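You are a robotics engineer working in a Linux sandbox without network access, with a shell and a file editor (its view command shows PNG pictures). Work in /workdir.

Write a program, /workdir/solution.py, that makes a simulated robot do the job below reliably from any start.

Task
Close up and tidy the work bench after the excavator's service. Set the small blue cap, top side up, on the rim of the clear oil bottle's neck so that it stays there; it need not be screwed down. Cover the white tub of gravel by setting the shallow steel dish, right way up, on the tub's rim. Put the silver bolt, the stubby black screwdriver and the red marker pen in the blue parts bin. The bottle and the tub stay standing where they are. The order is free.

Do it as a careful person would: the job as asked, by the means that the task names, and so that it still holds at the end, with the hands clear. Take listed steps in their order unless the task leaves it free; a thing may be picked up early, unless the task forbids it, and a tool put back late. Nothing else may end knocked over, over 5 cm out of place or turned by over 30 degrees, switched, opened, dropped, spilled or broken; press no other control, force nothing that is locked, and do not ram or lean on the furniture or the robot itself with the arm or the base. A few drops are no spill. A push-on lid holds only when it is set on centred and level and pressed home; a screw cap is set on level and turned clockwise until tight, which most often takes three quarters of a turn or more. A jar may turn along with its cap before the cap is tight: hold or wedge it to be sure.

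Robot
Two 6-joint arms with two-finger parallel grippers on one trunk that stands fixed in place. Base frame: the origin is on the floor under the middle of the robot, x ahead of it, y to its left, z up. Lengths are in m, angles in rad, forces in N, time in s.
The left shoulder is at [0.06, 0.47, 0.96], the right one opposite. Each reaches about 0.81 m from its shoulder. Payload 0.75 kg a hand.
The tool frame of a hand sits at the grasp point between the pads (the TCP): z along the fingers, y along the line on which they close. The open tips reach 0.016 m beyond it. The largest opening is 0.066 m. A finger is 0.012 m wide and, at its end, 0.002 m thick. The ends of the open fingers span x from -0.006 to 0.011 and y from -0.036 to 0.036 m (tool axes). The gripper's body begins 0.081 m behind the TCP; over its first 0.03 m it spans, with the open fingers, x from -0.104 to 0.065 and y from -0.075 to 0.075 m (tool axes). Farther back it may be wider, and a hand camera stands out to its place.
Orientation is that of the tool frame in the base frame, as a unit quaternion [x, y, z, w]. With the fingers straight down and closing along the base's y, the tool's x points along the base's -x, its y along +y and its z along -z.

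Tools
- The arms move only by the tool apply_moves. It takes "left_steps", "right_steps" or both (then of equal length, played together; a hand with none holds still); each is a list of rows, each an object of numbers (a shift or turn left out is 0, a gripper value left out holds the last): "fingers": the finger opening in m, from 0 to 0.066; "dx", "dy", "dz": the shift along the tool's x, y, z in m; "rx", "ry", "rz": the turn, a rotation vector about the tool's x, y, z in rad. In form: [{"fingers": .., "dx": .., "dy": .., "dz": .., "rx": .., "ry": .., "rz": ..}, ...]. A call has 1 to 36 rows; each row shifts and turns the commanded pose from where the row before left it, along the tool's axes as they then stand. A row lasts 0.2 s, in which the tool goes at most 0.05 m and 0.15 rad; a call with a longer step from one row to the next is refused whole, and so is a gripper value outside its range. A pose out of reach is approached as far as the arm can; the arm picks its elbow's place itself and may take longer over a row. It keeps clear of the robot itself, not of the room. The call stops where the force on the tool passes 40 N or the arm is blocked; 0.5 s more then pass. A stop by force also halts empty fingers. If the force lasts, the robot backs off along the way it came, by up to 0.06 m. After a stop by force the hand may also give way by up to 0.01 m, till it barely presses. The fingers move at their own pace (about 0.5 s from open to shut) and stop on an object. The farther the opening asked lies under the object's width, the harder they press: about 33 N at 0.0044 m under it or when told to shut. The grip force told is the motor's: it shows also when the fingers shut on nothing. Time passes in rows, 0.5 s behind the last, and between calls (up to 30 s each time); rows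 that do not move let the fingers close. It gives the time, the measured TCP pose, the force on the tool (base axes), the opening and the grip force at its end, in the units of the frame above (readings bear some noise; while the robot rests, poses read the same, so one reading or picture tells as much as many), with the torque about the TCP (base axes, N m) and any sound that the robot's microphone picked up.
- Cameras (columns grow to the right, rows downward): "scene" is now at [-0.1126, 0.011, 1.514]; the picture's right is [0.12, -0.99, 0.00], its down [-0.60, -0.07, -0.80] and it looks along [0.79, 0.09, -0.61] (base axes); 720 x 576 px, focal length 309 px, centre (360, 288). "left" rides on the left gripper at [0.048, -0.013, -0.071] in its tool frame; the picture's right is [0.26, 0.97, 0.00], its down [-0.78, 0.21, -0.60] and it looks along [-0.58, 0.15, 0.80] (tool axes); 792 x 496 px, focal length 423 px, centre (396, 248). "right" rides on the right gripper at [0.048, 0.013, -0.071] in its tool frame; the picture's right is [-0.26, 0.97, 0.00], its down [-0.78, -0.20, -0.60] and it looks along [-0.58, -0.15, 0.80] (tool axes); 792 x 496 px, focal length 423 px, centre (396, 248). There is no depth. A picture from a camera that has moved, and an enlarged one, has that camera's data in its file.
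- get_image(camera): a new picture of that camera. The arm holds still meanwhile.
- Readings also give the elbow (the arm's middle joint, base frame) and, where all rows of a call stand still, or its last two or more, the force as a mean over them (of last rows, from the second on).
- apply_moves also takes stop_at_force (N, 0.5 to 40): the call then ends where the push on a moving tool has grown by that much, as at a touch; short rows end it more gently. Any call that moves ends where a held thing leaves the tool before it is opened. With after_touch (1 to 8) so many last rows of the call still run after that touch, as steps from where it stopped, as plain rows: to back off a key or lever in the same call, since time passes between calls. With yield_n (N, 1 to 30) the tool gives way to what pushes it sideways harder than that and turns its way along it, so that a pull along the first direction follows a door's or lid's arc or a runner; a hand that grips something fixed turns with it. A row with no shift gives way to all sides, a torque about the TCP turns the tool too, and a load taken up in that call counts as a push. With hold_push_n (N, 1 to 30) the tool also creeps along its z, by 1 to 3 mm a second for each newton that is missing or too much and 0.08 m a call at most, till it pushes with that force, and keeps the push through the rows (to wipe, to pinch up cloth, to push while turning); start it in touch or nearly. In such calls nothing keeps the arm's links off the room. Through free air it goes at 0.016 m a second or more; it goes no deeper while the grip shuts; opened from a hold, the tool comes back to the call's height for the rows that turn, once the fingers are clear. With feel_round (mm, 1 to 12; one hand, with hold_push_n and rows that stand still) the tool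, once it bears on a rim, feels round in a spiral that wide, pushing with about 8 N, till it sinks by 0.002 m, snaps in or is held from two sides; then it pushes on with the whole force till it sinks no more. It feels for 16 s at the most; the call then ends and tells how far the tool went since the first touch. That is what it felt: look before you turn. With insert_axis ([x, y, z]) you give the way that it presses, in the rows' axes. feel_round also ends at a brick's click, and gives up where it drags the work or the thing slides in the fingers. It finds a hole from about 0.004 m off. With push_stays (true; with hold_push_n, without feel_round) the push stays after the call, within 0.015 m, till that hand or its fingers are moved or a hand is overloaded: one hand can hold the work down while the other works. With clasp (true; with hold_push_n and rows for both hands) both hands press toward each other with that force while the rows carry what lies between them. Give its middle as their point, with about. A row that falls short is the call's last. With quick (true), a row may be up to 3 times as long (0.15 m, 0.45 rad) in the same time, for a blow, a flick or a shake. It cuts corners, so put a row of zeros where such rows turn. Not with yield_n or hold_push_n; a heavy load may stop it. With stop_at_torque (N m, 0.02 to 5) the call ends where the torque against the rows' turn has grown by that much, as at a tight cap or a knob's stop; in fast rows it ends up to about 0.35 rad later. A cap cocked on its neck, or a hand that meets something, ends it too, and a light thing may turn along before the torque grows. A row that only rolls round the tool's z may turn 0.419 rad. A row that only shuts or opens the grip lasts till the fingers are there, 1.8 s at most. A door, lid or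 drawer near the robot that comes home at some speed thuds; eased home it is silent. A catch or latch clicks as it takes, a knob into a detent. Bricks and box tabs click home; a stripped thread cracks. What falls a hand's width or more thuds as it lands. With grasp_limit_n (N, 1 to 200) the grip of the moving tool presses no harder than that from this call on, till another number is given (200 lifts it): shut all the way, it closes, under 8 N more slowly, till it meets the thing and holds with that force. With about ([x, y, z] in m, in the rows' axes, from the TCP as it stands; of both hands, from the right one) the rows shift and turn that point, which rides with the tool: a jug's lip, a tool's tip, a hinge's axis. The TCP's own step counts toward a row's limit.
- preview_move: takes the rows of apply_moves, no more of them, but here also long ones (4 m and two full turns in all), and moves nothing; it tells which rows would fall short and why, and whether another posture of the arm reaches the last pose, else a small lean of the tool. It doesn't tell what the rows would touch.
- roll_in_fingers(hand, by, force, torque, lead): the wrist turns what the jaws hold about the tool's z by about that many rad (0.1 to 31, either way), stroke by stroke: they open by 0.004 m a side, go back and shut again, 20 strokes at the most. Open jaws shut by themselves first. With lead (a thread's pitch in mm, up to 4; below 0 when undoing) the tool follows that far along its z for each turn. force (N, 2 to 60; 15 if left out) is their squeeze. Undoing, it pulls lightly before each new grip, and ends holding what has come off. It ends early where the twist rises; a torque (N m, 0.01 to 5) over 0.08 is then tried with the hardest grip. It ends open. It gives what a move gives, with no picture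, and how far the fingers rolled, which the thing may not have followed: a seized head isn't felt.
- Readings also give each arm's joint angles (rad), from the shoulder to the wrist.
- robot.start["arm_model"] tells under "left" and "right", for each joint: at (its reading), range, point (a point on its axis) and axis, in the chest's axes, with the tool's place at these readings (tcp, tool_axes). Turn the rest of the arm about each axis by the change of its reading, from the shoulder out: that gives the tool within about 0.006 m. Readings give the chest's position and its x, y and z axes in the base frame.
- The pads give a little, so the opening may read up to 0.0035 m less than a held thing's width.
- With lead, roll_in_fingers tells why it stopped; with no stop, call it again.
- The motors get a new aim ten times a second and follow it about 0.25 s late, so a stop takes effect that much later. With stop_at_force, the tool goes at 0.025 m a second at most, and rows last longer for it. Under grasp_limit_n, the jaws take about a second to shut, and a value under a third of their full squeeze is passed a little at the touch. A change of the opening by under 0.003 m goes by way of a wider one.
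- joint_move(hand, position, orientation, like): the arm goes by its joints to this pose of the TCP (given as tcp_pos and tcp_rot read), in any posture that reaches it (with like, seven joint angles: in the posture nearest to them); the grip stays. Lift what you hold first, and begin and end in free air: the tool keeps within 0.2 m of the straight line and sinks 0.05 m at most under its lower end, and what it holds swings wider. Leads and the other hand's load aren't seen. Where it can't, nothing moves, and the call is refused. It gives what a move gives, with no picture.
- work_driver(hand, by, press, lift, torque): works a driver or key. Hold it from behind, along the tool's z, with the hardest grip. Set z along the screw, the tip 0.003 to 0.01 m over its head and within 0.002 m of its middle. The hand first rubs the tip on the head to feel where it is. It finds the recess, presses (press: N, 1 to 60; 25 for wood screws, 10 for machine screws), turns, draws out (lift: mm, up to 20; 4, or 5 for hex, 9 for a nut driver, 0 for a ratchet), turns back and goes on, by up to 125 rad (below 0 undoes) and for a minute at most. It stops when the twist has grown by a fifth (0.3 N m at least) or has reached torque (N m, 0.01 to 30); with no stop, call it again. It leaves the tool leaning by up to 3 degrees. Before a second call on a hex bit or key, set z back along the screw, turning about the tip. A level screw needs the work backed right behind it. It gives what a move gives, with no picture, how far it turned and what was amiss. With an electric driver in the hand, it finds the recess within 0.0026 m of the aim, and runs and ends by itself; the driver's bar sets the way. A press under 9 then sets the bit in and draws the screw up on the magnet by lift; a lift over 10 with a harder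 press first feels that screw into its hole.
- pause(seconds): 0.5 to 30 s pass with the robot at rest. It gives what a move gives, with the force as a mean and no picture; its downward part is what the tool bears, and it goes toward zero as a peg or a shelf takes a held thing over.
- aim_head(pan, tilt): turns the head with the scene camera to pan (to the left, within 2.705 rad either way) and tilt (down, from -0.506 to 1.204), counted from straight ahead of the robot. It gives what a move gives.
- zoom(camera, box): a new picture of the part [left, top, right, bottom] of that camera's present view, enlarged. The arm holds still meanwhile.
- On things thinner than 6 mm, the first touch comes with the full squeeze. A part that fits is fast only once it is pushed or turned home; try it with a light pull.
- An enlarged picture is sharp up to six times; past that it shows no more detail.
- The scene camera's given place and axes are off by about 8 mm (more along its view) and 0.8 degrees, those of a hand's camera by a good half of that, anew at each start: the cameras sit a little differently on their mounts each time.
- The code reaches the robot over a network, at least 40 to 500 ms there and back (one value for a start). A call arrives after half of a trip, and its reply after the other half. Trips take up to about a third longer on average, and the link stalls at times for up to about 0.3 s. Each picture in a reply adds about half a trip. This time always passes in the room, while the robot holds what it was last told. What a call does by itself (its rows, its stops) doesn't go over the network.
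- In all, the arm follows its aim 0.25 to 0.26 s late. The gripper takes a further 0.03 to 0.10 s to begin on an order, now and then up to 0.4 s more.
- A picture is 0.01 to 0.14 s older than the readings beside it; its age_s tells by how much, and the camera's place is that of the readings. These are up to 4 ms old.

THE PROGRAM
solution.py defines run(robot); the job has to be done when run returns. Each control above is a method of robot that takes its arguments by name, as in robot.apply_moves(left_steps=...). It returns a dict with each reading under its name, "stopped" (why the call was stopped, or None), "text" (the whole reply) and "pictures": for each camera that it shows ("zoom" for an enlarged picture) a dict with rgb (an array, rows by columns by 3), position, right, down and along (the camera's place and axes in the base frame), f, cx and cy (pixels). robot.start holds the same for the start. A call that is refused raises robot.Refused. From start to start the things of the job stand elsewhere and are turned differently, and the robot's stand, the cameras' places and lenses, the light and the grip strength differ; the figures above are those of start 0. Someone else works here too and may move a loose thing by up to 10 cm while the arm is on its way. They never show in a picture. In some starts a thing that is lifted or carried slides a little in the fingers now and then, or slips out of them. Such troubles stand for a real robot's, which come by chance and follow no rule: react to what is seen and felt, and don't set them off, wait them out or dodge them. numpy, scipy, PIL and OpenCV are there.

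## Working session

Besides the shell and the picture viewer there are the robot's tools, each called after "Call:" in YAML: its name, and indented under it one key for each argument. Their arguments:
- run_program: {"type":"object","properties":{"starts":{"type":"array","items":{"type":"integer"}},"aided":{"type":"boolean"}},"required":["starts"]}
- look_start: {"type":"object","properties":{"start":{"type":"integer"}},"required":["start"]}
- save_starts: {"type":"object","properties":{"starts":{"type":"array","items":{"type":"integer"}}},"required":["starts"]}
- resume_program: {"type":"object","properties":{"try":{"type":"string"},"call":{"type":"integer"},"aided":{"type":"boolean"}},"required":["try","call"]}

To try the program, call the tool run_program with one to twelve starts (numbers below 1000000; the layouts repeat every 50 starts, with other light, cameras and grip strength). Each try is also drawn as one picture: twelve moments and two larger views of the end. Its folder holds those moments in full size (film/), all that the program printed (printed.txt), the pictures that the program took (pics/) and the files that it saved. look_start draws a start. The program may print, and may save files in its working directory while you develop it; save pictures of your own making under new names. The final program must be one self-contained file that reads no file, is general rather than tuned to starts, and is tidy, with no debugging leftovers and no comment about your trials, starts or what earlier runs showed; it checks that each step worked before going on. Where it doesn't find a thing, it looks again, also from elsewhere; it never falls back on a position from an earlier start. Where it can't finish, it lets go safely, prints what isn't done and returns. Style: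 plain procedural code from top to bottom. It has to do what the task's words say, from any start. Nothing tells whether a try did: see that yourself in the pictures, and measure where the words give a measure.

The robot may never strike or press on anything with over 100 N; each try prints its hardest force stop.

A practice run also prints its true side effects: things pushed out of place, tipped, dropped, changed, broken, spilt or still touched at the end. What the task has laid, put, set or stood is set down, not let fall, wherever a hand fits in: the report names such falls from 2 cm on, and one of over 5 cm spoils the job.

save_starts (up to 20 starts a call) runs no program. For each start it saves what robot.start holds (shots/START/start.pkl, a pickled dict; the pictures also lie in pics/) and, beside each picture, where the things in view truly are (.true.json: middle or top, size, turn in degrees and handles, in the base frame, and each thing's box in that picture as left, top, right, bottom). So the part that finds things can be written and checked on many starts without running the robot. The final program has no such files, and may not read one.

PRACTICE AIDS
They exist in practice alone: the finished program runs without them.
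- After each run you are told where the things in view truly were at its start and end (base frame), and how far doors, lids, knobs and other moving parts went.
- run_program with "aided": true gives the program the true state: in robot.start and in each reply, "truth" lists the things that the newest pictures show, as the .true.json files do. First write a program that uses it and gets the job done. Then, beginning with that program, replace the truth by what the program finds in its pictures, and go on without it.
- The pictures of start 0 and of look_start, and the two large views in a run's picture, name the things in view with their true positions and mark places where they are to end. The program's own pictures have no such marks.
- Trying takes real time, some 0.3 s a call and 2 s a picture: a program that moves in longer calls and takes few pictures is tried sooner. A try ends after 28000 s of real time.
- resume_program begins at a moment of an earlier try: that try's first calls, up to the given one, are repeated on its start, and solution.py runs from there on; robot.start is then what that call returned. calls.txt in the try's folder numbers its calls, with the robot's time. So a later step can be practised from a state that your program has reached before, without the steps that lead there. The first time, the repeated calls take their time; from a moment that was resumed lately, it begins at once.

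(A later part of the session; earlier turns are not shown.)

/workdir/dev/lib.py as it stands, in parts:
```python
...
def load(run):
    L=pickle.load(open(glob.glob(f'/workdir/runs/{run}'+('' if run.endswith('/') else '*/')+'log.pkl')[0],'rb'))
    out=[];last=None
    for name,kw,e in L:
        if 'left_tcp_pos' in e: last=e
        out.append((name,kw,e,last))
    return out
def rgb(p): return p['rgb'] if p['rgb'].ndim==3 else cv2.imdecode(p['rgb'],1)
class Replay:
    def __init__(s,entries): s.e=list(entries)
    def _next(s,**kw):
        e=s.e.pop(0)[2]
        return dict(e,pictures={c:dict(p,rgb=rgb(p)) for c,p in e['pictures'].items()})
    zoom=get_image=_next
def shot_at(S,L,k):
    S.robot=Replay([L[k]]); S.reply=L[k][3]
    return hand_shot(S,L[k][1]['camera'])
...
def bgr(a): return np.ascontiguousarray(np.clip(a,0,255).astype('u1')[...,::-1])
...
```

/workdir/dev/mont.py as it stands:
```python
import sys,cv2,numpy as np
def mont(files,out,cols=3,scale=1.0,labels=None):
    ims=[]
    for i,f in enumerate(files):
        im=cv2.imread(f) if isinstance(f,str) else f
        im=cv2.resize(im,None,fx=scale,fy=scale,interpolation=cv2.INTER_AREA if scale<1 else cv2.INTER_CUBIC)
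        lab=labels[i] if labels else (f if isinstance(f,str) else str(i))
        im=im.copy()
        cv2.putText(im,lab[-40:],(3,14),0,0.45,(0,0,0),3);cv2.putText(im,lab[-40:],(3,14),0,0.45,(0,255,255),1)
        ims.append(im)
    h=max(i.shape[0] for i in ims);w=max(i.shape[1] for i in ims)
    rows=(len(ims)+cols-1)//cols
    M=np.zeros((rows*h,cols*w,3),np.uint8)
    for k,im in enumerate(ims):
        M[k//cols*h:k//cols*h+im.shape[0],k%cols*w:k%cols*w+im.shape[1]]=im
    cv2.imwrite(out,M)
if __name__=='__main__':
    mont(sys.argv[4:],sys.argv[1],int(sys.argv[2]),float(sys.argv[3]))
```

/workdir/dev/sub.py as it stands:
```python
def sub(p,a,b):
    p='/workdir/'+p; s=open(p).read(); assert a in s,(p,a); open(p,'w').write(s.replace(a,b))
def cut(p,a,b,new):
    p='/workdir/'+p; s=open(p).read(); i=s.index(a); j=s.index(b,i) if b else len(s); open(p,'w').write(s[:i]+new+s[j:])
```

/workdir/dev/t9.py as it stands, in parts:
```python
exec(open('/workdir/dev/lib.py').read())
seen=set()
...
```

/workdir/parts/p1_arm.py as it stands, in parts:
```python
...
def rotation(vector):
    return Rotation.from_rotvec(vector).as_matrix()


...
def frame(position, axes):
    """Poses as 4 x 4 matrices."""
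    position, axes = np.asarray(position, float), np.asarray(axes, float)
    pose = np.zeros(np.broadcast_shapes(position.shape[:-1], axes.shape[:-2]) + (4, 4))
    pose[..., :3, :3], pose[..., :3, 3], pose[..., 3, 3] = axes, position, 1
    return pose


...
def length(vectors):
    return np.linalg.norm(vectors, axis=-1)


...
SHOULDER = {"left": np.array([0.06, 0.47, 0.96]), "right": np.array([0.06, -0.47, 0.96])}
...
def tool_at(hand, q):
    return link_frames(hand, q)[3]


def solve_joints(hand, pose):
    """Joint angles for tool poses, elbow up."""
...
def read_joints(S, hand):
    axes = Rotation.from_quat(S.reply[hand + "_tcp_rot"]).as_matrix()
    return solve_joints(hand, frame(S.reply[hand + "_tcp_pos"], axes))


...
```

```bash
cd /workdir && python3 - <<'EOF'
exec(open('/workdir/dev/sub.py').read())
sub('dev/lib.py',"def _next(s,**kw):","start=None\n    def _next(s,**kw):")
sub('dev/lib.py',"S.robot=Replay([L[k]]); S.reply=L[k][3]","S.robot=Replay([L[k]]); S.robot.start=start_of(L); S.reply=L[k][3]")
sub('dev/lib.py',"def shot_at(S,L,k):","""def start_of(L):
    e=L[0][2]
    if e['pictures'].get('left') is None: e['pictures']=load('007')[0][2]['pictures']
    for p in e['pictures'].values(): p['rgb']=rgb(p)
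    return e
def shot_at(S,L,k):""")
EOF
cat > dev/jt.py <<'EOF'
exec(open('/workdir/dev/lib.py').read())
def commands(L,h):
    """k -> (commanded joints, read joints)"""
    S=SimpleNamespace(reply=L[0][2]); T=tool_at(h,read_joints(S,h)); out={}
    if length(T[:3,3]-[0.3,SHOULDER[h][1],1.158])<0.02: pass
    for k,(name,kw,e,last) in enumerate(L):
        if name=='apply_moves' and h+'_steps' in kw:
            for r in kw[h+'_steps']: T=T@frame([r.get(x,0) for x in('dx','dy','dz')],rotation([r.get(x,0) for x in('rx','ry','rz')]))
            S.reply=e; q=read_joints(S,h)
            if e['stopped'] and 'commanded pose is now' in e['stopped']: T=tool_at(h,q)
            out[k]=(solve_joints(h,T),q,len(kw[h+'_steps']))
    return out
if __name__=='__main__':
    L=load(sys.argv[1]); h=sys.argv[2]; a,b=int(sys.argv[3]),int(sys.argv[4]); prev=None
    for k,(c,q,n) in commands(L,h).items():
        if a<=k<=b: print(k,n,'dcmd',((c-prev[0])*1000).round(0).astype(int),'dq',((q-prev[1])*1000).round(0).astype(int),'lag',((q-c)*1000).round(0).astype(int),'z %.1f'%(tool_at(h,q)[2,3]*1000),'F',L[k][2][h+'_ft_force'])
        prev=(c,q)
EOF
python3 dev/jt.py 011 left 44 58; echo; python3 dev/jt.py 011 left 138 192; echo;  python3 dev/jt.py 011 right 316 347
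```

```text
44 16 dcmd [ 121  410  270 -407 -566 2052] dq [ 123  409  260 -406 -566 2052] lag [ 0 -7 -5  4  2 -6] z 996.4 F [2.4, 0.9, 6.0]
45 3 dcmd [ -2 100 -19   6  11  -1] dq [ 0 99 -5  1  6  5] lag [ 2 -8  9 -2 -3  0] z 961.5 F [-7.7, -0.6, 1.2]
47 4 dcmd [ -64   -2  124  -30 -157  -16] dq [ -57    0  110  -21 -146  -12] lag [ 9 -6 -5  7  9  4] z 929.9 F [2.3, 1.7, 5.8]
48 2 dcmd [  0   0   0 -10  -3   0] dq [ -5   0   1 -12  -6  -4] lag [ 4 -5 -4  5  5  0] z 930.2 F [2.0, 0.8, 5.5]
49 2 dcmd [ 0  0  0 16 -1  0] dq [ 0  0  4  5 -3  1] lag [ 4 -6  0 -6  3  2] z 928.9 F [3.6, 0.5, 3.7]
50 2 dcmd [ 0  0  0  5 -8  0] dq [ 0  2 -1 11 -5 -4] lag [ 4 -4 -2  0  7 -2] z 927.6 F [-1.5, 0.2, 3.2]
51 2 dcmd [ 0  0  0 -5 11  0] dq [-1 -1  1 -3  5  1] lag [ 3 -5  0  2  0 -2] z 928.0 F [-3.8, -1.0, 0.1]
52 2 dcmd [  0   0   0   0 -13   0] dq [ 0  1  0  0 -4  1] lag [ 3 -4 -1  1  9  0] z 927.7 F [-5.7, 0.6, 3.1]
54 2 dcmd [0 9 0 0 0 0] dq [-1  7 -1  1 -5 -1] lag [ 2 -6 -2  2  4 -1] z 925.3 F [-1.8, 0.5, 4.7]
55 2 dcmd [0 5 0 0 0 0] dq [ 0  6  2  0 -3 -2] lag [ 2 -6  1  3  1 -3] z 922.4 F [-8.5, 0.0, 0.9]
56 2 dcmd [0 5 0 0 0 0] dq [0 0 0 0 0 0] lag [  2 -11   0   2   1  -3] z 922.3 F [1.0, -0.2, 5.3]
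57 2 dcmd [0 5 0 0 0 0] dq [0 6 0 1 0 1] lag [  2 -10   0   4   1  -2] z 920.2 F [-9.2, -1.7, 2.4]
58 3 dcmd [0 0 0 0 0 0] dq [ 3  3 -1 -4  8  1] lag [ 5 -7 -1 -1  9 -2] z 920.0 F [-13.2, -0.2, 2.3]

138 3 dcmd [0 0 0 0 0 0] dq [ 0 -4  4  0  0  0] lag [-3  7  5  0 -5 -4] z 1187.3 F [7.9, -0.5, 5.4]
139 15 dcmd [-1154   979  -745    69  -379 -1119] dq [-1152   981  -762    76  -356 -1118] lag [ -1  10 -12   8  19  -3] z 1016.9 F [-9.9, 25.3, -7.5]
140 4 dcmd [  5 104  23  -5 -14   2] dq [  4  98  27  -4 -26   0] lag [-3  3 -8  8  7 -5] z 955.1 F [1.3, -4.3, 7.2]
142 4 dcmd [  19  -52  112   -1 -130   14] dq [  23   -6  111   -3 -129   17] lag [ 0 50 -9  7  7 -2] z 925.2 F [13.5, -29.9, 3.7]
143 2 dcmd [ 0  0  0 -8 11  0] dq [ 0 -8 15 -2 -6 -1] lag [  0  41   6  13 -10  -3] z 925.2 F [7.3, -15.2, -2.0]
144 2 dcmd [ 0  0  0 -4  0  0] dq [ 0  0 -2 -1  4  1] lag [ 0 42  4 17 -5 -3] z 925.6 F [2.1, -3.7, -5.8]
145 2 dcmd [ 0  0  0 -4 -8  0] dq [ 0  0 -2 -9  2  0] lag [ 0 41  2 12  5 -2] z 926.2 F [-2.0, 3.3, -5.5]
146 2 dcmd [ 0  0  0  6 -3  0] dq [ 1  1 -4 -1  1  1] lag [ 1 43 -1  5  9 -1] z 926.7 F [-0.6, 1.5, -4.0]
147 2 dcmd [0 0 0 4 0 0] dq [ 2 -4  5  4 -8  0] lag [ 3 39  4  4  1 -2] z 927.2 F [3.0, -6.9, -2.6]
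149 3 dcmd [0 9 0 0 0 0] dq [ 1  1 -1  8 -2  2] lag [ 4 31  3 12 -1  1] z 926.9 F [3.0, -4.9, -1.7]
150 4 dcmd [   0   49 -160    0  143   16] dq [   0   23 -156   -3  139   12] lag [ 4  5  7  9 -5 -3] z 960.9 F [-13.7, 27.8, -8.2]
151 5 dcmd [   1 -142   -2   -1    1    0] dq [  -3 -124   28    0  -14   -3] lag [  0  23  37  10 -20  -6] z 1020.9 F [8.3, -19.4, 3.8]
152 15 dcmd [1135 -946  761  -60  386 1096] dq [1147 -954  722  -73  399 1107] lag [11 14 -3 -2 -6  4] z 1190.3 F [13.1, -1.8, 9.3]
161 15 dcmd [-1169   975  -732    77  -383 -1134] dq [-1179   980  -753    93  -354 -1140] lag [  1  19 -24  14  23  -3] z 1016.2 F [-10.4, 24.9, -8.1]
162 5 dcmd [  9 104  34 -13 -20   7] dq [ 13  88  59 -17 -45  10] lag [ 4  3  0 10 -1  1] z 950.0 F [0.0, -0.2, 4.8]
164 3 dcmd [  18  -51  105    6 -119   10] dq [  16   -7   97    4 -111   10] lag [ 2 47 -8  8  7  0] z 924.6 F [13.1, -28.9, 2.7]
165 2 dcmd [ 0  0  0 -1 -6  0] dq [ 0 -1  1  1 -3  0] lag [ 2 46 -7 10 10  0] z 924.9 F [5.2, -9.5, -2.9]
167 2 dcmd [0 7 0 0 0 0] dq [  1  -2   7  -2 -13   0] lag [ 3 37  0  8 -3  0] z 923.9 F [11.8, -26.0, 2.3]
168 2 dcmd [0 6 0 0 0 0] dq [ 0 -1  2  0 -1  0] lag [ 3 30  3  8 -4  0] z 923.9 F [7.7, -16.2, 3.2]
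169 4 dcmd [   0   47 -149    0  136   12] dq [  -1   25 -150    3  143    6] lag [ 2  8  1 11  4 -6] z 954.9 F [-11.1, 24.0, -7.2]
170 3 dcmd [   0   83 -262    6  197   12] dq [   0   89 -280    5  202   20] lag [  2  14 -17  10   9   3] z 987.7 F [-11.2, 22.9, -7.1]
171 15 dcmd [ 1119 -1171  1021   -61   187  1080] dq [ 1121 -1174  1038   -74   169  1074] lag [ 4 11  1 -3 -8 -4] z 1185.1 F [11.4, -1.8, 8.7]
172 2 dcmd [  8  -5 -18   6   8   5] dq [12 -7 -5  1 10 12] lag [ 8 10 14 -9 -6  3] z 1188.1 F [0.7, -1.0, -7.1]
181 15 dcmd [-1147   978  -716    51  -386 -1123] dq [-1150   965  -704    68  -392 -1123] lag [  5  -4  27   9 -12   3] z 1009.4 F [-2.8, 7.6, 0.1]
182 4 dcmd [  1 104 -30  -8  22  -1] dq [ -2 115 -54  -7  32  -1] lag [ 2  7  3 10 -3  2] z 962.7 F [-13.1, 27.6, -7.7]
184 4 dcmd [  22  -54  134   -2 -142   17] dq [  20  -12  119   -2 -130   13] lag [  0  49 -12  10   9  -2] z 933.5 F [14.2, -28.6, 3.3]
185 3 dcmd [  0  57  11   0 -10  -2] dq [  2   9  32   0 -27   0] lag [ 3  1  9 10 -9  0] z 919.1 F [-7.4, 14.2, -1.5]
186 2 dcmd [ 0  0  0 -5 -2  0] dq [ 0  2 -2  1  2  0] lag [ 2  2  7 16 -5  0] z 918.8 F [-0.1, 0.6, 3.4]
187 2 dcmd [ 0  0  0 -5 -8  0] dq [  1   1   1 -13  -6   1] lag [ 3  3  8  7 -3  1] z 917.9 F [1.6, -3.9, 5.0]
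188 2 dcmd [0 0 0 6 9 0] dq [ 0  0  6  3 -1  2] lag [  3   3  14   3 -13   3] z 916.1 F [5.2, -8.9, 5.5]
189 2 dcmd [ 0  0  0  4 -1  0] dq [-1  1 -2 11  4 -2] lag [ 2  5 12 10 -7  1] z 916.1 F [-9.2, 20.4, -4.3]
190 2 dcmd [ 0  0  0 -3 -8  0] dq [-1  0 -3 -1  1  0] lag [ 1  5  8 12  2  0] z 917.0 F [-4.2, 9.5, 0.8]
192 3 dcmd [0 0 0 0 0 0] dq [ 1 -1  3 -5 -6 -1] lag [ 2  4 11  8 -4 -1] z 916.6 F [-3.2, 6.8, 0.2]

316 3 dcmd [0 0 0 0 0 0] dq [-1 -2  3 -7  3  1] lag [  5  20 -10  -2  -5  -2] z 1188.5 F [4.6, 0.2, 2.5]
317 8 dcmd [  203   251   569   -29 -1066    72] dq [  190   231   567   -22 -1055    62] lag [ -9   1 -13   5   6 -11] z 963.4 F [3.8, -0.3, 7.0]
319 4 dcmd [   8   93   14   -9 -130   11] dq [  10   97    8   -7 -125    3] lag [ -7   6 -18   7  11 -19] z 931.0 F [-1.3, -1.3, 4.6]
320 2 dcmd [ 0  0  0 -5 14  0] dq [  4   0   1 -12   1  12] lag [ -3   6 -17   0  -1  -7] z 930.4 F [0.5, 0.1, 3.2]
322 3 dcmd [ 0 12  0  0  0  0] dq [ 0  9  0  2  2 -1] lag [ -3   3 -18   1   1  -8] z 927.0 F [-0.3, 0.8, 3.8]
323 2 dcmd [0 7 0 0 0 0] dq [ 0 11  1 -1  2  1] lag [ -3   7 -17   0   3  -7] z 922.4 F [-0.6, 0.4, 3.9]
324 2 dcmd [0 5 0 0 0 0] dq [ 0  5  2  0 -2  0] lag [ -3   6 -15   1   1  -7] z 920.1 F [-2.2, 0.1, 2.7]
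325 3 dcmd [0 0 0 0 0 0] dq [ 0  1  0  0  1 -1] lag [ -3   7 -15   1   2  -8] z 919.8 F [0.9, 0.2, 4.6]
326 5 dcmd [  0 -84 -92   4 136  -5] dq [  4 -58 -80  -5 134   5] lag [ 1 33 -3 -8  0  3] z 961.0 F [-1.1, -1.5, -10.4]
328 9 dcmd [  -2  -53 -484    6  534  -17] dq [  -2  -52 -484   15  533  -23] lag [ 1 34 -3  1 -1 -4] z 1121.8 F [-1.5, 1.0, -10.5]
329 5 dcmd [ 231  431 -645   90  169  132] dq [ 227  408 -644   82  169  124] lag [ -3  11  -1  -6  -1 -12] z 1153.9 F [-20.4, -10.0, -17.5]
330 3 dcmd [  1 -44 -10   0   6   8] dq [  0  -4 -26   5  15  11] lag [ -4  51 -17  -2   7  -8] z 1163.8 F [0.1, -1.1, -8.9]
332 3 dcmd [ -82  109  -39  -74   41 -197] dq [ -75   71  -30  -73   37 -188] lag [ 3 12 -8  0  3  0] z 1135.7 F [-23.8, -8.1, -17.9]
334 3 dcmd [   0 -114  206    0 -148   -5] dq [   1  -81  195   -4 -144   -8] lag [  4  45 -19  -4   6  -2] z 1118.3 F [23.1, 7.2, 13.4]
336 2 dcmd [0 8 0 0 0 0] dq [ 0 -3  5  0 -3  0] lag [  5  34 -14  -4   3  -2] z 1118.5 F [3.6, 0.8, -1.4]
337 2 dcmd [0 8 0 0 0 0] dq [ 0  2 -3  0  3  0] lag [  5  28 -17  -4   6  -2] z 1118.4 F [8.4, 3.2, 5.8]
338 2 dcmd [0 0 0 5 2 0] dq [ 0 -1  1  0 -1  0] lag [  5  27 -16  -9   4  -2] z 1118.3 F [8.5, 3.6, 5.3]
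339 2 dcmd [0 0 0 2 1 0] dq [-1  0 -1  4  2  2] lag [  4  27 -17  -7   5   0] z 1118.5 F [7.3, 3.5, 4.6]
341 2 dcmd [0 8 0 0 0 0] dq [-1 -2  3  0  0  0] lag [  4  17 -14  -7   5   0] z 1118.2 F [-13.2, -4.2, -9.6]
342 2 dcmd [0 7 0 0 0 0] dq [ 0  1 -2  0  1  0] lag [  3  11 -17  -7   6  -1] z 1118.3 F [-3.6, -1.2, 1.3]
343 3 dcmd [ 0 12  0  0  0  0] dq [ 0 13  1  0 -1 -2] lag [  3  12 -16  -7   5  -2] z 1111.7 F [-11.1, -3.8, -5.2]
344 3 dcmd [ 0 10  0  0  0  0] dq [ 0 11  1  0  0  0] lag [  3  13 -15  -7   6  -2] z 1105.9 F [-20.5, -8.9, -13.5]
345 2 dcmd [0 4 0 0 0 0] dq [ 0  9 -5  1  4  0] lag [  4  18 -21  -6  10  -1] z 1102.9 F [-20.8, -7.7, -13.5]
346 2 dcmd [0 4 0 0 0 0] dq [-1  0  3  2 -3 -1] lag [  3  14 -18  -4   6  -2] z 1102.0 F [-17.2, -6.3, -9.6]
347 3 dcmd [0 0 0 0 0 0] dq [ 0  1 -1  0  0  0] lag [  3  15 -19  -4   7  -2] z 1101.9 F [1.5, 0.2, 4.2]
```

```bash
cd /workdir && cat > dev/pics.py <<'EOF'
exec(open('/workdir/dev/lib.py').read())
L=load(sys.argv[1]); ks=[int(k) for k in sys.argv[2].split(',')]; sc=float(sys.argv[3]) if len(sys.argv)>3 else 0.6
mont([bgr(rgb(list(L[k][2]['pictures'].values())[0])) for k in ks],'/workdir/view/m.png',int(sys.argv[4]) if len(sys.argv)>4 else 3,sc,[f"{k} {L[k][1].get('tag')}" for k in ks])
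EOF
python3 dev/pics.py 011 60,64,67,81,107,110,112,128,194,196,198,200
```

```text
(no output)
```

View /workdir/view/m.png

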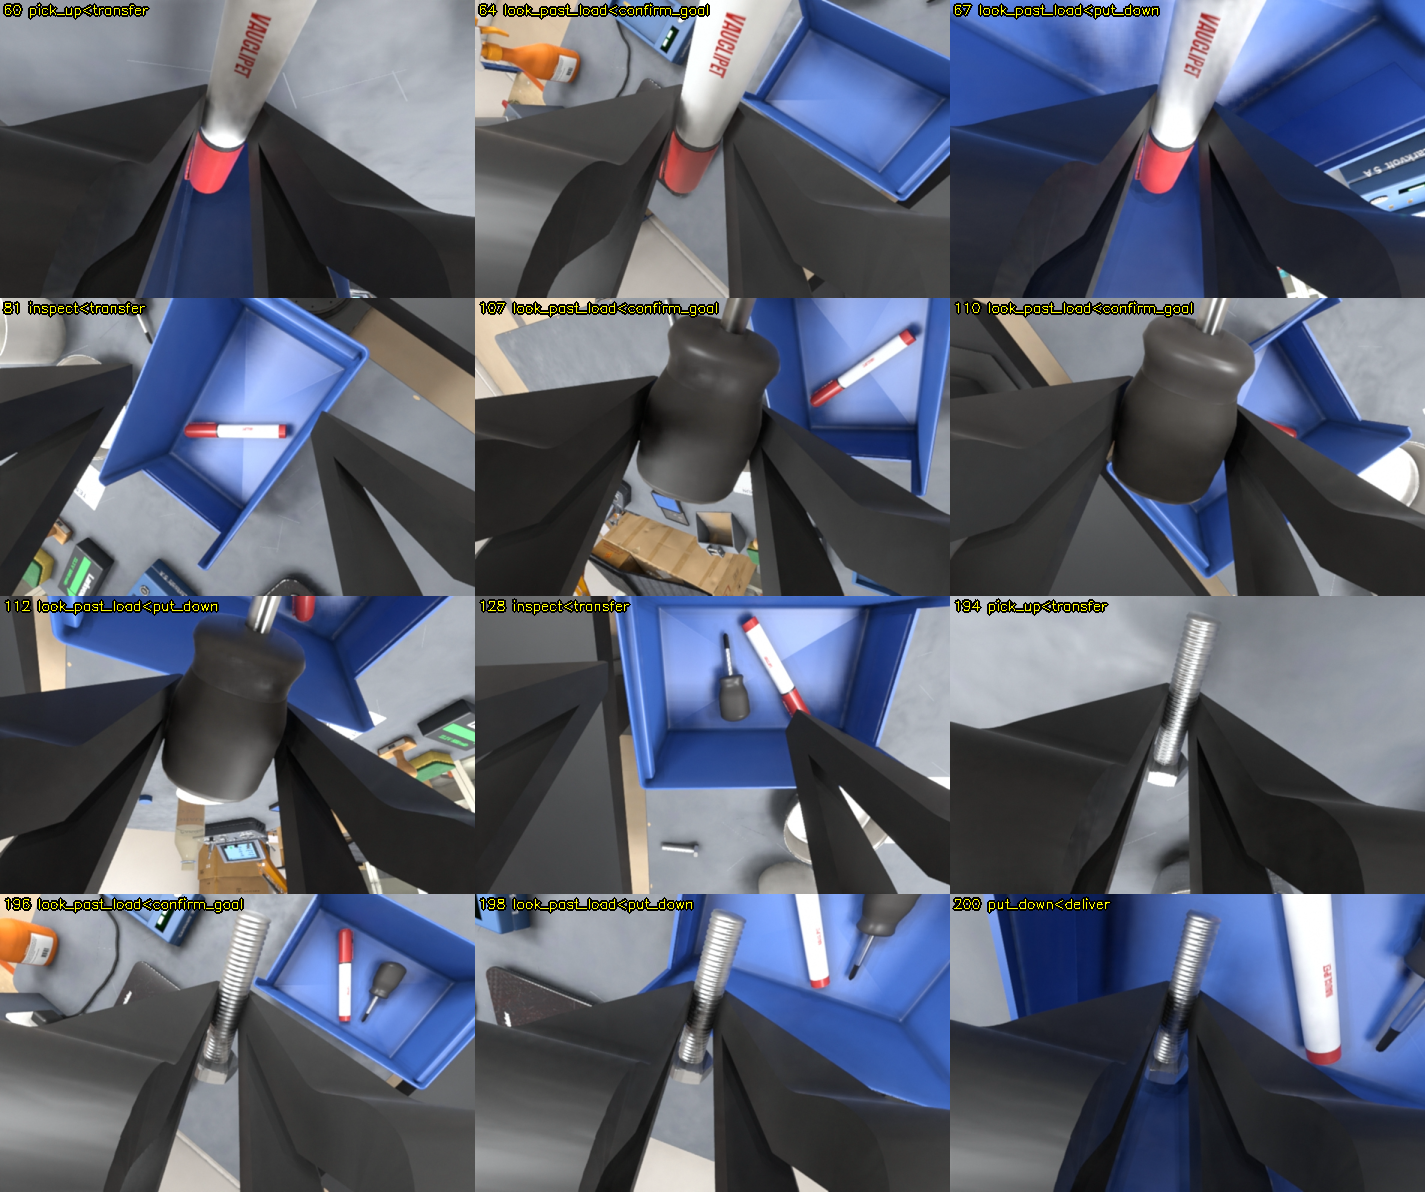

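```bash
cd /workdir && ls . parts dev runs && wc -l parts/* && cat parts/p0_head.py parts/p1_arm.py
```

```text
.:
__pycache__
dev
parts
pics
runs
shots
solution.py
start0
view

dev:
base.py
build.sh
cache.py
dbg.py
e2.py
e3.py
e4.py
e5.py
e6.py
e7.py
jt.py
kin.py
lib.py
mont.py
pics.py
plan_all.py
reg.py
shapefit.py
sub.py
t1.py
t2.py
t2.sh
t2s.py
t2v.py
t3.py
t4.py
t5.py
t6.py
t7.py
t8.py
t9.py
tags.py
trace.py
truth.py
v1.py
v2.py
v3.py
v4.py

parts:
p0_head.py
p1_arm.py
p2_cam.py
p3_shape.py
p4_find.py
p4_track.py
p5_plan.py
p6_job.py

runs:
003_start0
004_start0
005_start1
006_start2
007_start3
008_start3
009_start10
009_start11
009_start12
009_start13
009_start14
009_start15
009_start4
009_start5
009_start6
009_start7
009_start8
009_start9
010_start3
011_start3
   19 parts/p0_head.py
  275 parts/p1_arm.py
  252 parts/p2_cam.py
   82 parts/p3_shape.py
  228 parts/p4_find.py
  146 parts/p4_track.py
  293 parts/p5_plan.py
  291 parts/p6_job.py
 1586 total
"""Close up and tidy the work bench: cap on the bottle, dish on the tub, small parts in the bin."""
import itertools
from types import SimpleNamespace

import cv2
import numpy as np
from scipy.ndimage import gaussian_filter1d
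from scipy.optimize import least_squares, minimize
from scipy.spatial.transform import Rotation

HANDS = ("left", "right")
BENCH_Z = 0.9
UP = np.array([0.0, 0.0, 1.0])


class Trouble(Exception):
    """A step that did not work and has to be tried anew."""


# ---------------------------------------------------------------- geometry

def turn(axis, angle):
    """Rotation matrices about the x, y or z axis (0, 1 or 2)."""
    c, s = np.cos(angle), np.sin(angle)
    i, j = (axis + 1) % 3, (axis + 2) % 3
    m = np.zeros(np.shape(c) + (3, 3))
    m[..., axis, axis] = 1
    m[..., i, i], m[..., i, j], m[..., j, i], m[..., j, j] = c, -s, s, c
    return m


def rotation(vector):
    return Rotation.from_rotvec(vector).as_matrix()


def rotation_vector(matrix):
    return Rotation.from_matrix(matrix).as_rotvec()


def frame(position, axes):
    """Poses as 4 x 4 matrices."""
    position, axes = np.asarray(position, float), np.asarray(axes, float)
    pose = np.zeros(np.broadcast_shapes(position.shape[:-1], axes.shape[:-2]) + (4, 4))
    pose[..., :3, :3], pose[..., :3, 3], pose[..., 3, 3] = axes, position, 1
    return pose


def shifted(pose, offset):
    return frame(pose[..., :3, 3] + offset, pose[..., :3, :3])


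def carry(pose, points):
    """Points given in a pose's axes, in the base frame."""
    return points @ np.swapaxes(pose[..., :3, :3], -1, -2) + pose[..., None, :3, 3]


def length(vectors):
    return np.linalg.norm(vectors, axis=-1)


def unit(vectors):
    return vectors / np.maximum(length(vectors), 1e-9)[..., None]


def excess(value):
    return np.maximum(value, 0)


def heading(angle):
    return np.stack([np.cos(angle), np.sin(angle), np.zeros(np.shape(angle))], -1)


def grid(*values):
    """All combinations of the values, one flat array for each argument."""
    return [a.ravel() for a in np.meshgrid(*values, indexing="ij")]


def block(xs, ys, zs):
    """Points that fill a box; each argument is from, to and count."""
    return np.stack(grid(*(np.linspace(*span) for span in (xs, ys, zs))), -1)


# ---------------------------------------------------------------- the arms

SHOULDER = {"left": np.array([0.06, 0.47, 0.96]), "right": np.array([0.06, -0.47, 0.96])}
UPPER_ARM, FOREARM, WRIST = np.array([0.06, 0.0, 0.3]), 0.3, 0.2
JOINT_LOW = np.array([-1.5, -1.2, 0.42, -1.9, 0.25, -2.95])
JOINT_HIGH = np.array([1.5, 1.12, 2.5, 1.9, 2.15, 2.95])
OPEN, STILL = 0.066, {"dx": 0.0}


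def link_frames(hand, q):
    """Poses of upper arm, forearm, wrist housing and tool."""
    q = np.asarray(q)
    upper = turn(2, q[..., 0]) @ turn(1, q[..., 1])
    elbow = SHOULDER[hand] + upper @ UPPER_ARM
    fore = upper @ turn(1, q[..., 2] - np.pi / 2)
    wrist = elbow + fore[..., 0] * FOREARM
    housing = fore @ turn(0, q[..., 3])
    tool = housing @ turn(1, q[..., 4]) @ turn(0, q[..., 5]) @ turn(1, np.pi / 2)
    return (frame(SHOULDER[hand], upper), frame(elbow, fore), frame(wrist, housing),
            frame(wrist + tool[..., 2] * WRIST, tool))


def tool_at(hand, q):
    return link_frames(hand, q)[3]


def solve_joints(hand, pose):
    """Joint angles for tool poses, elbow up."""
    axes = pose[..., :3, :3]
    wrist = pose[..., :3, 3] - axes[..., 2] * WRIST - SHOULDER[hand]
    upper, bend = length(UPPER_ARM), np.arctan2(UPPER_ARM[0], UPPER_ARM[2])
    cosine = (length(wrist) ** 2 - upper ** 2 - FOREARM ** 2) / (2 * upper * FOREARM)
    elbow = np.arccos(np.clip(cosine, -1, 1))
    rise = (np.arctan2(wrist[..., 2], length(wrist[..., :2]))
            + np.arctan2(FOREARM * np.sin(elbow), upper + FOREARM * np.cos(elbow)))
    waist = np.arctan2(wrist[..., 1], wrist[..., 0])
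    fore = turn(2, waist) @ turn(1, elbow - rise)
    m = np.swapaxes(fore, -1, -2) @ axes @ turn(1, -np.pi / 2)
    return np.stack([waist, np.pi / 2 - bend - rise, elbow + bend,
                     np.arctan2(m[..., 1, 0], -m[..., 2, 0]),
                     np.arccos(np.clip(m[..., 0, 0], -1, 1)),
                     np.arctan2(m[..., 0, 1], m[..., 0, 2])], -1)


def joints_for(hand, pose):
    """Joint angles for tool poses; NaN where the arm does not get there."""
    q = solve_joints(hand, pose)
    return np.where(((q > JOINT_LOW) & (q < JOINT_HIGH)).all(-1)[..., None], q, np.nan)


def bearing(hand, point):
    """Direction of a point as seen from the shoulder."""
    away = np.asarray(point)[..., :2] - SHOULDER[hand][:2]
    return np.arctan2(away[..., 1], away[..., 0])


def pointing(direction, lean, roll):
    """Tool axes: fingers down, leaning out toward a direction, rolled about themselves."""
    return turn(2, direction) @ turn(1, np.pi - lean) @ turn(2, roll)


def arm_errors(hand, calibration):
    """How an arm's foot is displaced, and how far its joints lie from their readings."""
    numbers = calibration[ARM_PART[hand]]
    tilt = rotation(numbers[15:18])
    return frame(SHOULDER[hand] + numbers[12:15] - tilt @ SHOULDER[hand], tilt), numbers[:6]


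def tool_for_reading(hand, reading, calibration):
    foot, offsets = arm_errors(hand, calibration)
    return foot @ tool_at(hand, reading + offsets)


def reading_for(S, hand, q):
    foot, offsets = arm_errors(hand, S.calibration)
    return solve_joints(hand, np.linalg.inv(foot) @ tool_at(hand, q)) - offsets


def read_joints(S, hand):
    axes = Rotation.from_quat(S.reply[hand + "_tcp_rot"]).as_matrix()
    return solve_joints(hand, frame(S.reply[hand + "_tcp_pos"], axes))


def true_tool(S, hand):
    return tool_for_reading(hand, read_joints(S, hand), S.calibration)


def true_joints(S, hand):
    """The posture in which a faultless arm would hold its tool as this one does."""
    return solve_joints(hand, true_tool(S, hand))


def finger_gap(S, hand):
    return S.reply[hand + "_finger_gap"]


def trailing(hand, q):
    """Reading minus aim of each joint after a move up and after a move down its scale."""
    reach = [(pose[:3, 3] - SHOULDER[hand]) @ heading(q[0]) for pose in link_frames(hand, q)]
    shoulder = max(np.dot(reach, [0, 0.047, 0.052, 0.026]), 0.009)
    return (-np.array([0.003, 0.002, 0.010, 0.003, 0.003, 0.003]),
            np.array([0.003, shoulder, 0.008, 0.003, 0.007, 0.003]))


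def tool_rows(hand, aims, pace):
    """Rows of apply_moves that take the tool through these joint angles."""
    aims = np.array(aims)
    poses = tool_at(hand, aims)
    steps = np.linalg.inv(poses[:-1]) @ poses[1:]
    effort = np.maximum(length(steps[:, :3, 3]) / 0.044, length(rotation_vector(steps[:, :3, :3])) / 0.13)
    effort = np.r_[0, np.cumsum(effort / pace + 1e-6)]
    marks = np.linspace(0, effort[-1], int(effort[-1]) + 2)
    poses = tool_at(hand, np.stack([np.interp(marks, effort, joint) for joint in aims.T], -1))
    steps = np.linalg.inv(poses[:-1]) @ poses[1:]
    rows = np.c_[steps[:, :3, 3], rotation_vector(steps[:, :3, :3])]
    return [dict(zip(("dx", "dy", "dz", "rx", "ry", "rz"), map(float, row))) for row in rows]


def send(S, hand, rows):
    for first in range(0, len(rows), 36):
        S.reply = S.robot.apply_moves(**{hand + "_steps": rows[first:first + 36]})
        if S.reply["stopped"]:
            S.lag[hand] = np.mean(trailing(hand, read_joints(S, hand)), 0)
            raise Trouble(f"the {hand} arm was stopped: {S.reply['stopped']}")


def follow(S, hand, q, pace=1.0):
    """Move to true joint angles, aiming ahead by what each joint will trail."""
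    here, q = read_joints(S, hand), reading_for(S, hand, q)
    lag = np.where(np.abs(q - here) < 0.002, S.lag[hand], np.where(q > here, *trailing(hand, q)))
    shares = np.linspace(0, 1, int(np.abs(q - here).max() / 0.05) + 2)[1:, None]
    aims = np.r_[[here - S.lag[hand]], here + shares * (q - here) - lag]
    send(S, hand, tool_rows(hand, aims, pace) + [STILL])
    here = read_joints(S, hand)
    S.lag[hand] = np.clip(here - aims[-1], *trailing(hand, here))


def nudge(S, hand, change):
    """Change the joints' aims a little, as they stand."""
    aim = read_joints(S, hand) - S.lag[hand]
    send(S, hand, tool_rows(hand, [aim, aim + change], 0.1) + [STILL])
    S.lag[hand] = read_joints(S, hand) - aim - change


def miss(S, hand, q):
    """Distance of the fingertips and the gripper's body from where these joints put them."""
    points = np.array([[0, 0, 0.01], [0.03, 0, 0], [0, 0.03, -0.03]])
    return length(carry(true_tool(S, hand), points) - carry(tool_at(hand, q), points)).max()


def raised(q, angle):
    """Postures with the shoulder lifted."""
    return q - np.multiply.outer(angle, [0, 1, 0, 0, 0, 0])


def at_height(hand, q, height):
    """Postures whose shoulder is turned till the tool stands at a height."""
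    for _ in range(3):
        tool = tool_at(hand, q)[..., :3, 3]
        q = raised(q, (height - tool[..., 2]) / length(tool[..., :2] - SHOULDER[hand][:2]))
    return q


def move_to(S, hand, q, pace, tolerance=0.02):
    """Go to a posture and make sure that the arm has got there."""
    for allowed in (0.004, tolerance):
        if miss(S, hand, q) > allowed:
            follow(S, hand, q, pace)
    if miss(S, hand, q) > tolerance + 0.008:
        raise Trouble(f"something holds the {hand} arm up")


def take_aim(S, hand, target, point, tolerance=0.0008):
    """Turn the light wrist till lowering the shoulder alone will bring a point of the tool to its place."""
    def error(q):
        return (carry(tool_at(hand, at_height(hand, q, target[2, 3])), point[None]) - carry(target, point[None]))[..., 0, :2]

    for _ in range(5):
        q = true_joints(S, hand)
        if length(error(q)) < tolerance:
            break
        slopes = (error(q + 0.001 * np.eye(6)[3:5]) - error(q)) / 0.001
        q[3:5] -= np.linalg.solve(slopes @ slopes.T + 0.03 ** 2 * np.eye(2), slopes @ error(q))
        follow(S, hand, q, pace=0.5)


def hover(S, hand, target, height, point):
    """Come to rest a little above a pose of the tool, on the way down to it."""
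    move_to(S, hand, at_height(hand, solve_joints(hand, target), target[2, 3] + height), 0.4, 0.006)
    take_aim(S, hand, target, point)


def lower(S, hand, height, press=0.005):
    """Lower the tool by the shoulder alone, to a height or till it bears on something; gives how far it stays above."""
    above, lost = true_tool(S, hand)[2, 3] - height, 0
    while above > 0.0007 and lost < press:
        q, step = true_joints(S, hand), np.clip(0.5 * above, 0.002, 0.006)
        nudge(S, hand, at_height(hand, q, height + above - step) - q)
        before, above = above, true_tool(S, hand)[2, 3] - height
        lost = excess(lost + step - (before - above))
    return above


def lift(S, hand, height):
    follow(S, hand, solve_joints(hand, shifted(true_tool(S, hand), height * UP)), 0.4)


def set_fingers(S, hand, opening):
    if abs(finger_gap(S, hand) - opening) > 0.002:
        send(S, hand, [{"fingers": float(opening)}, STILL, STILL])
```

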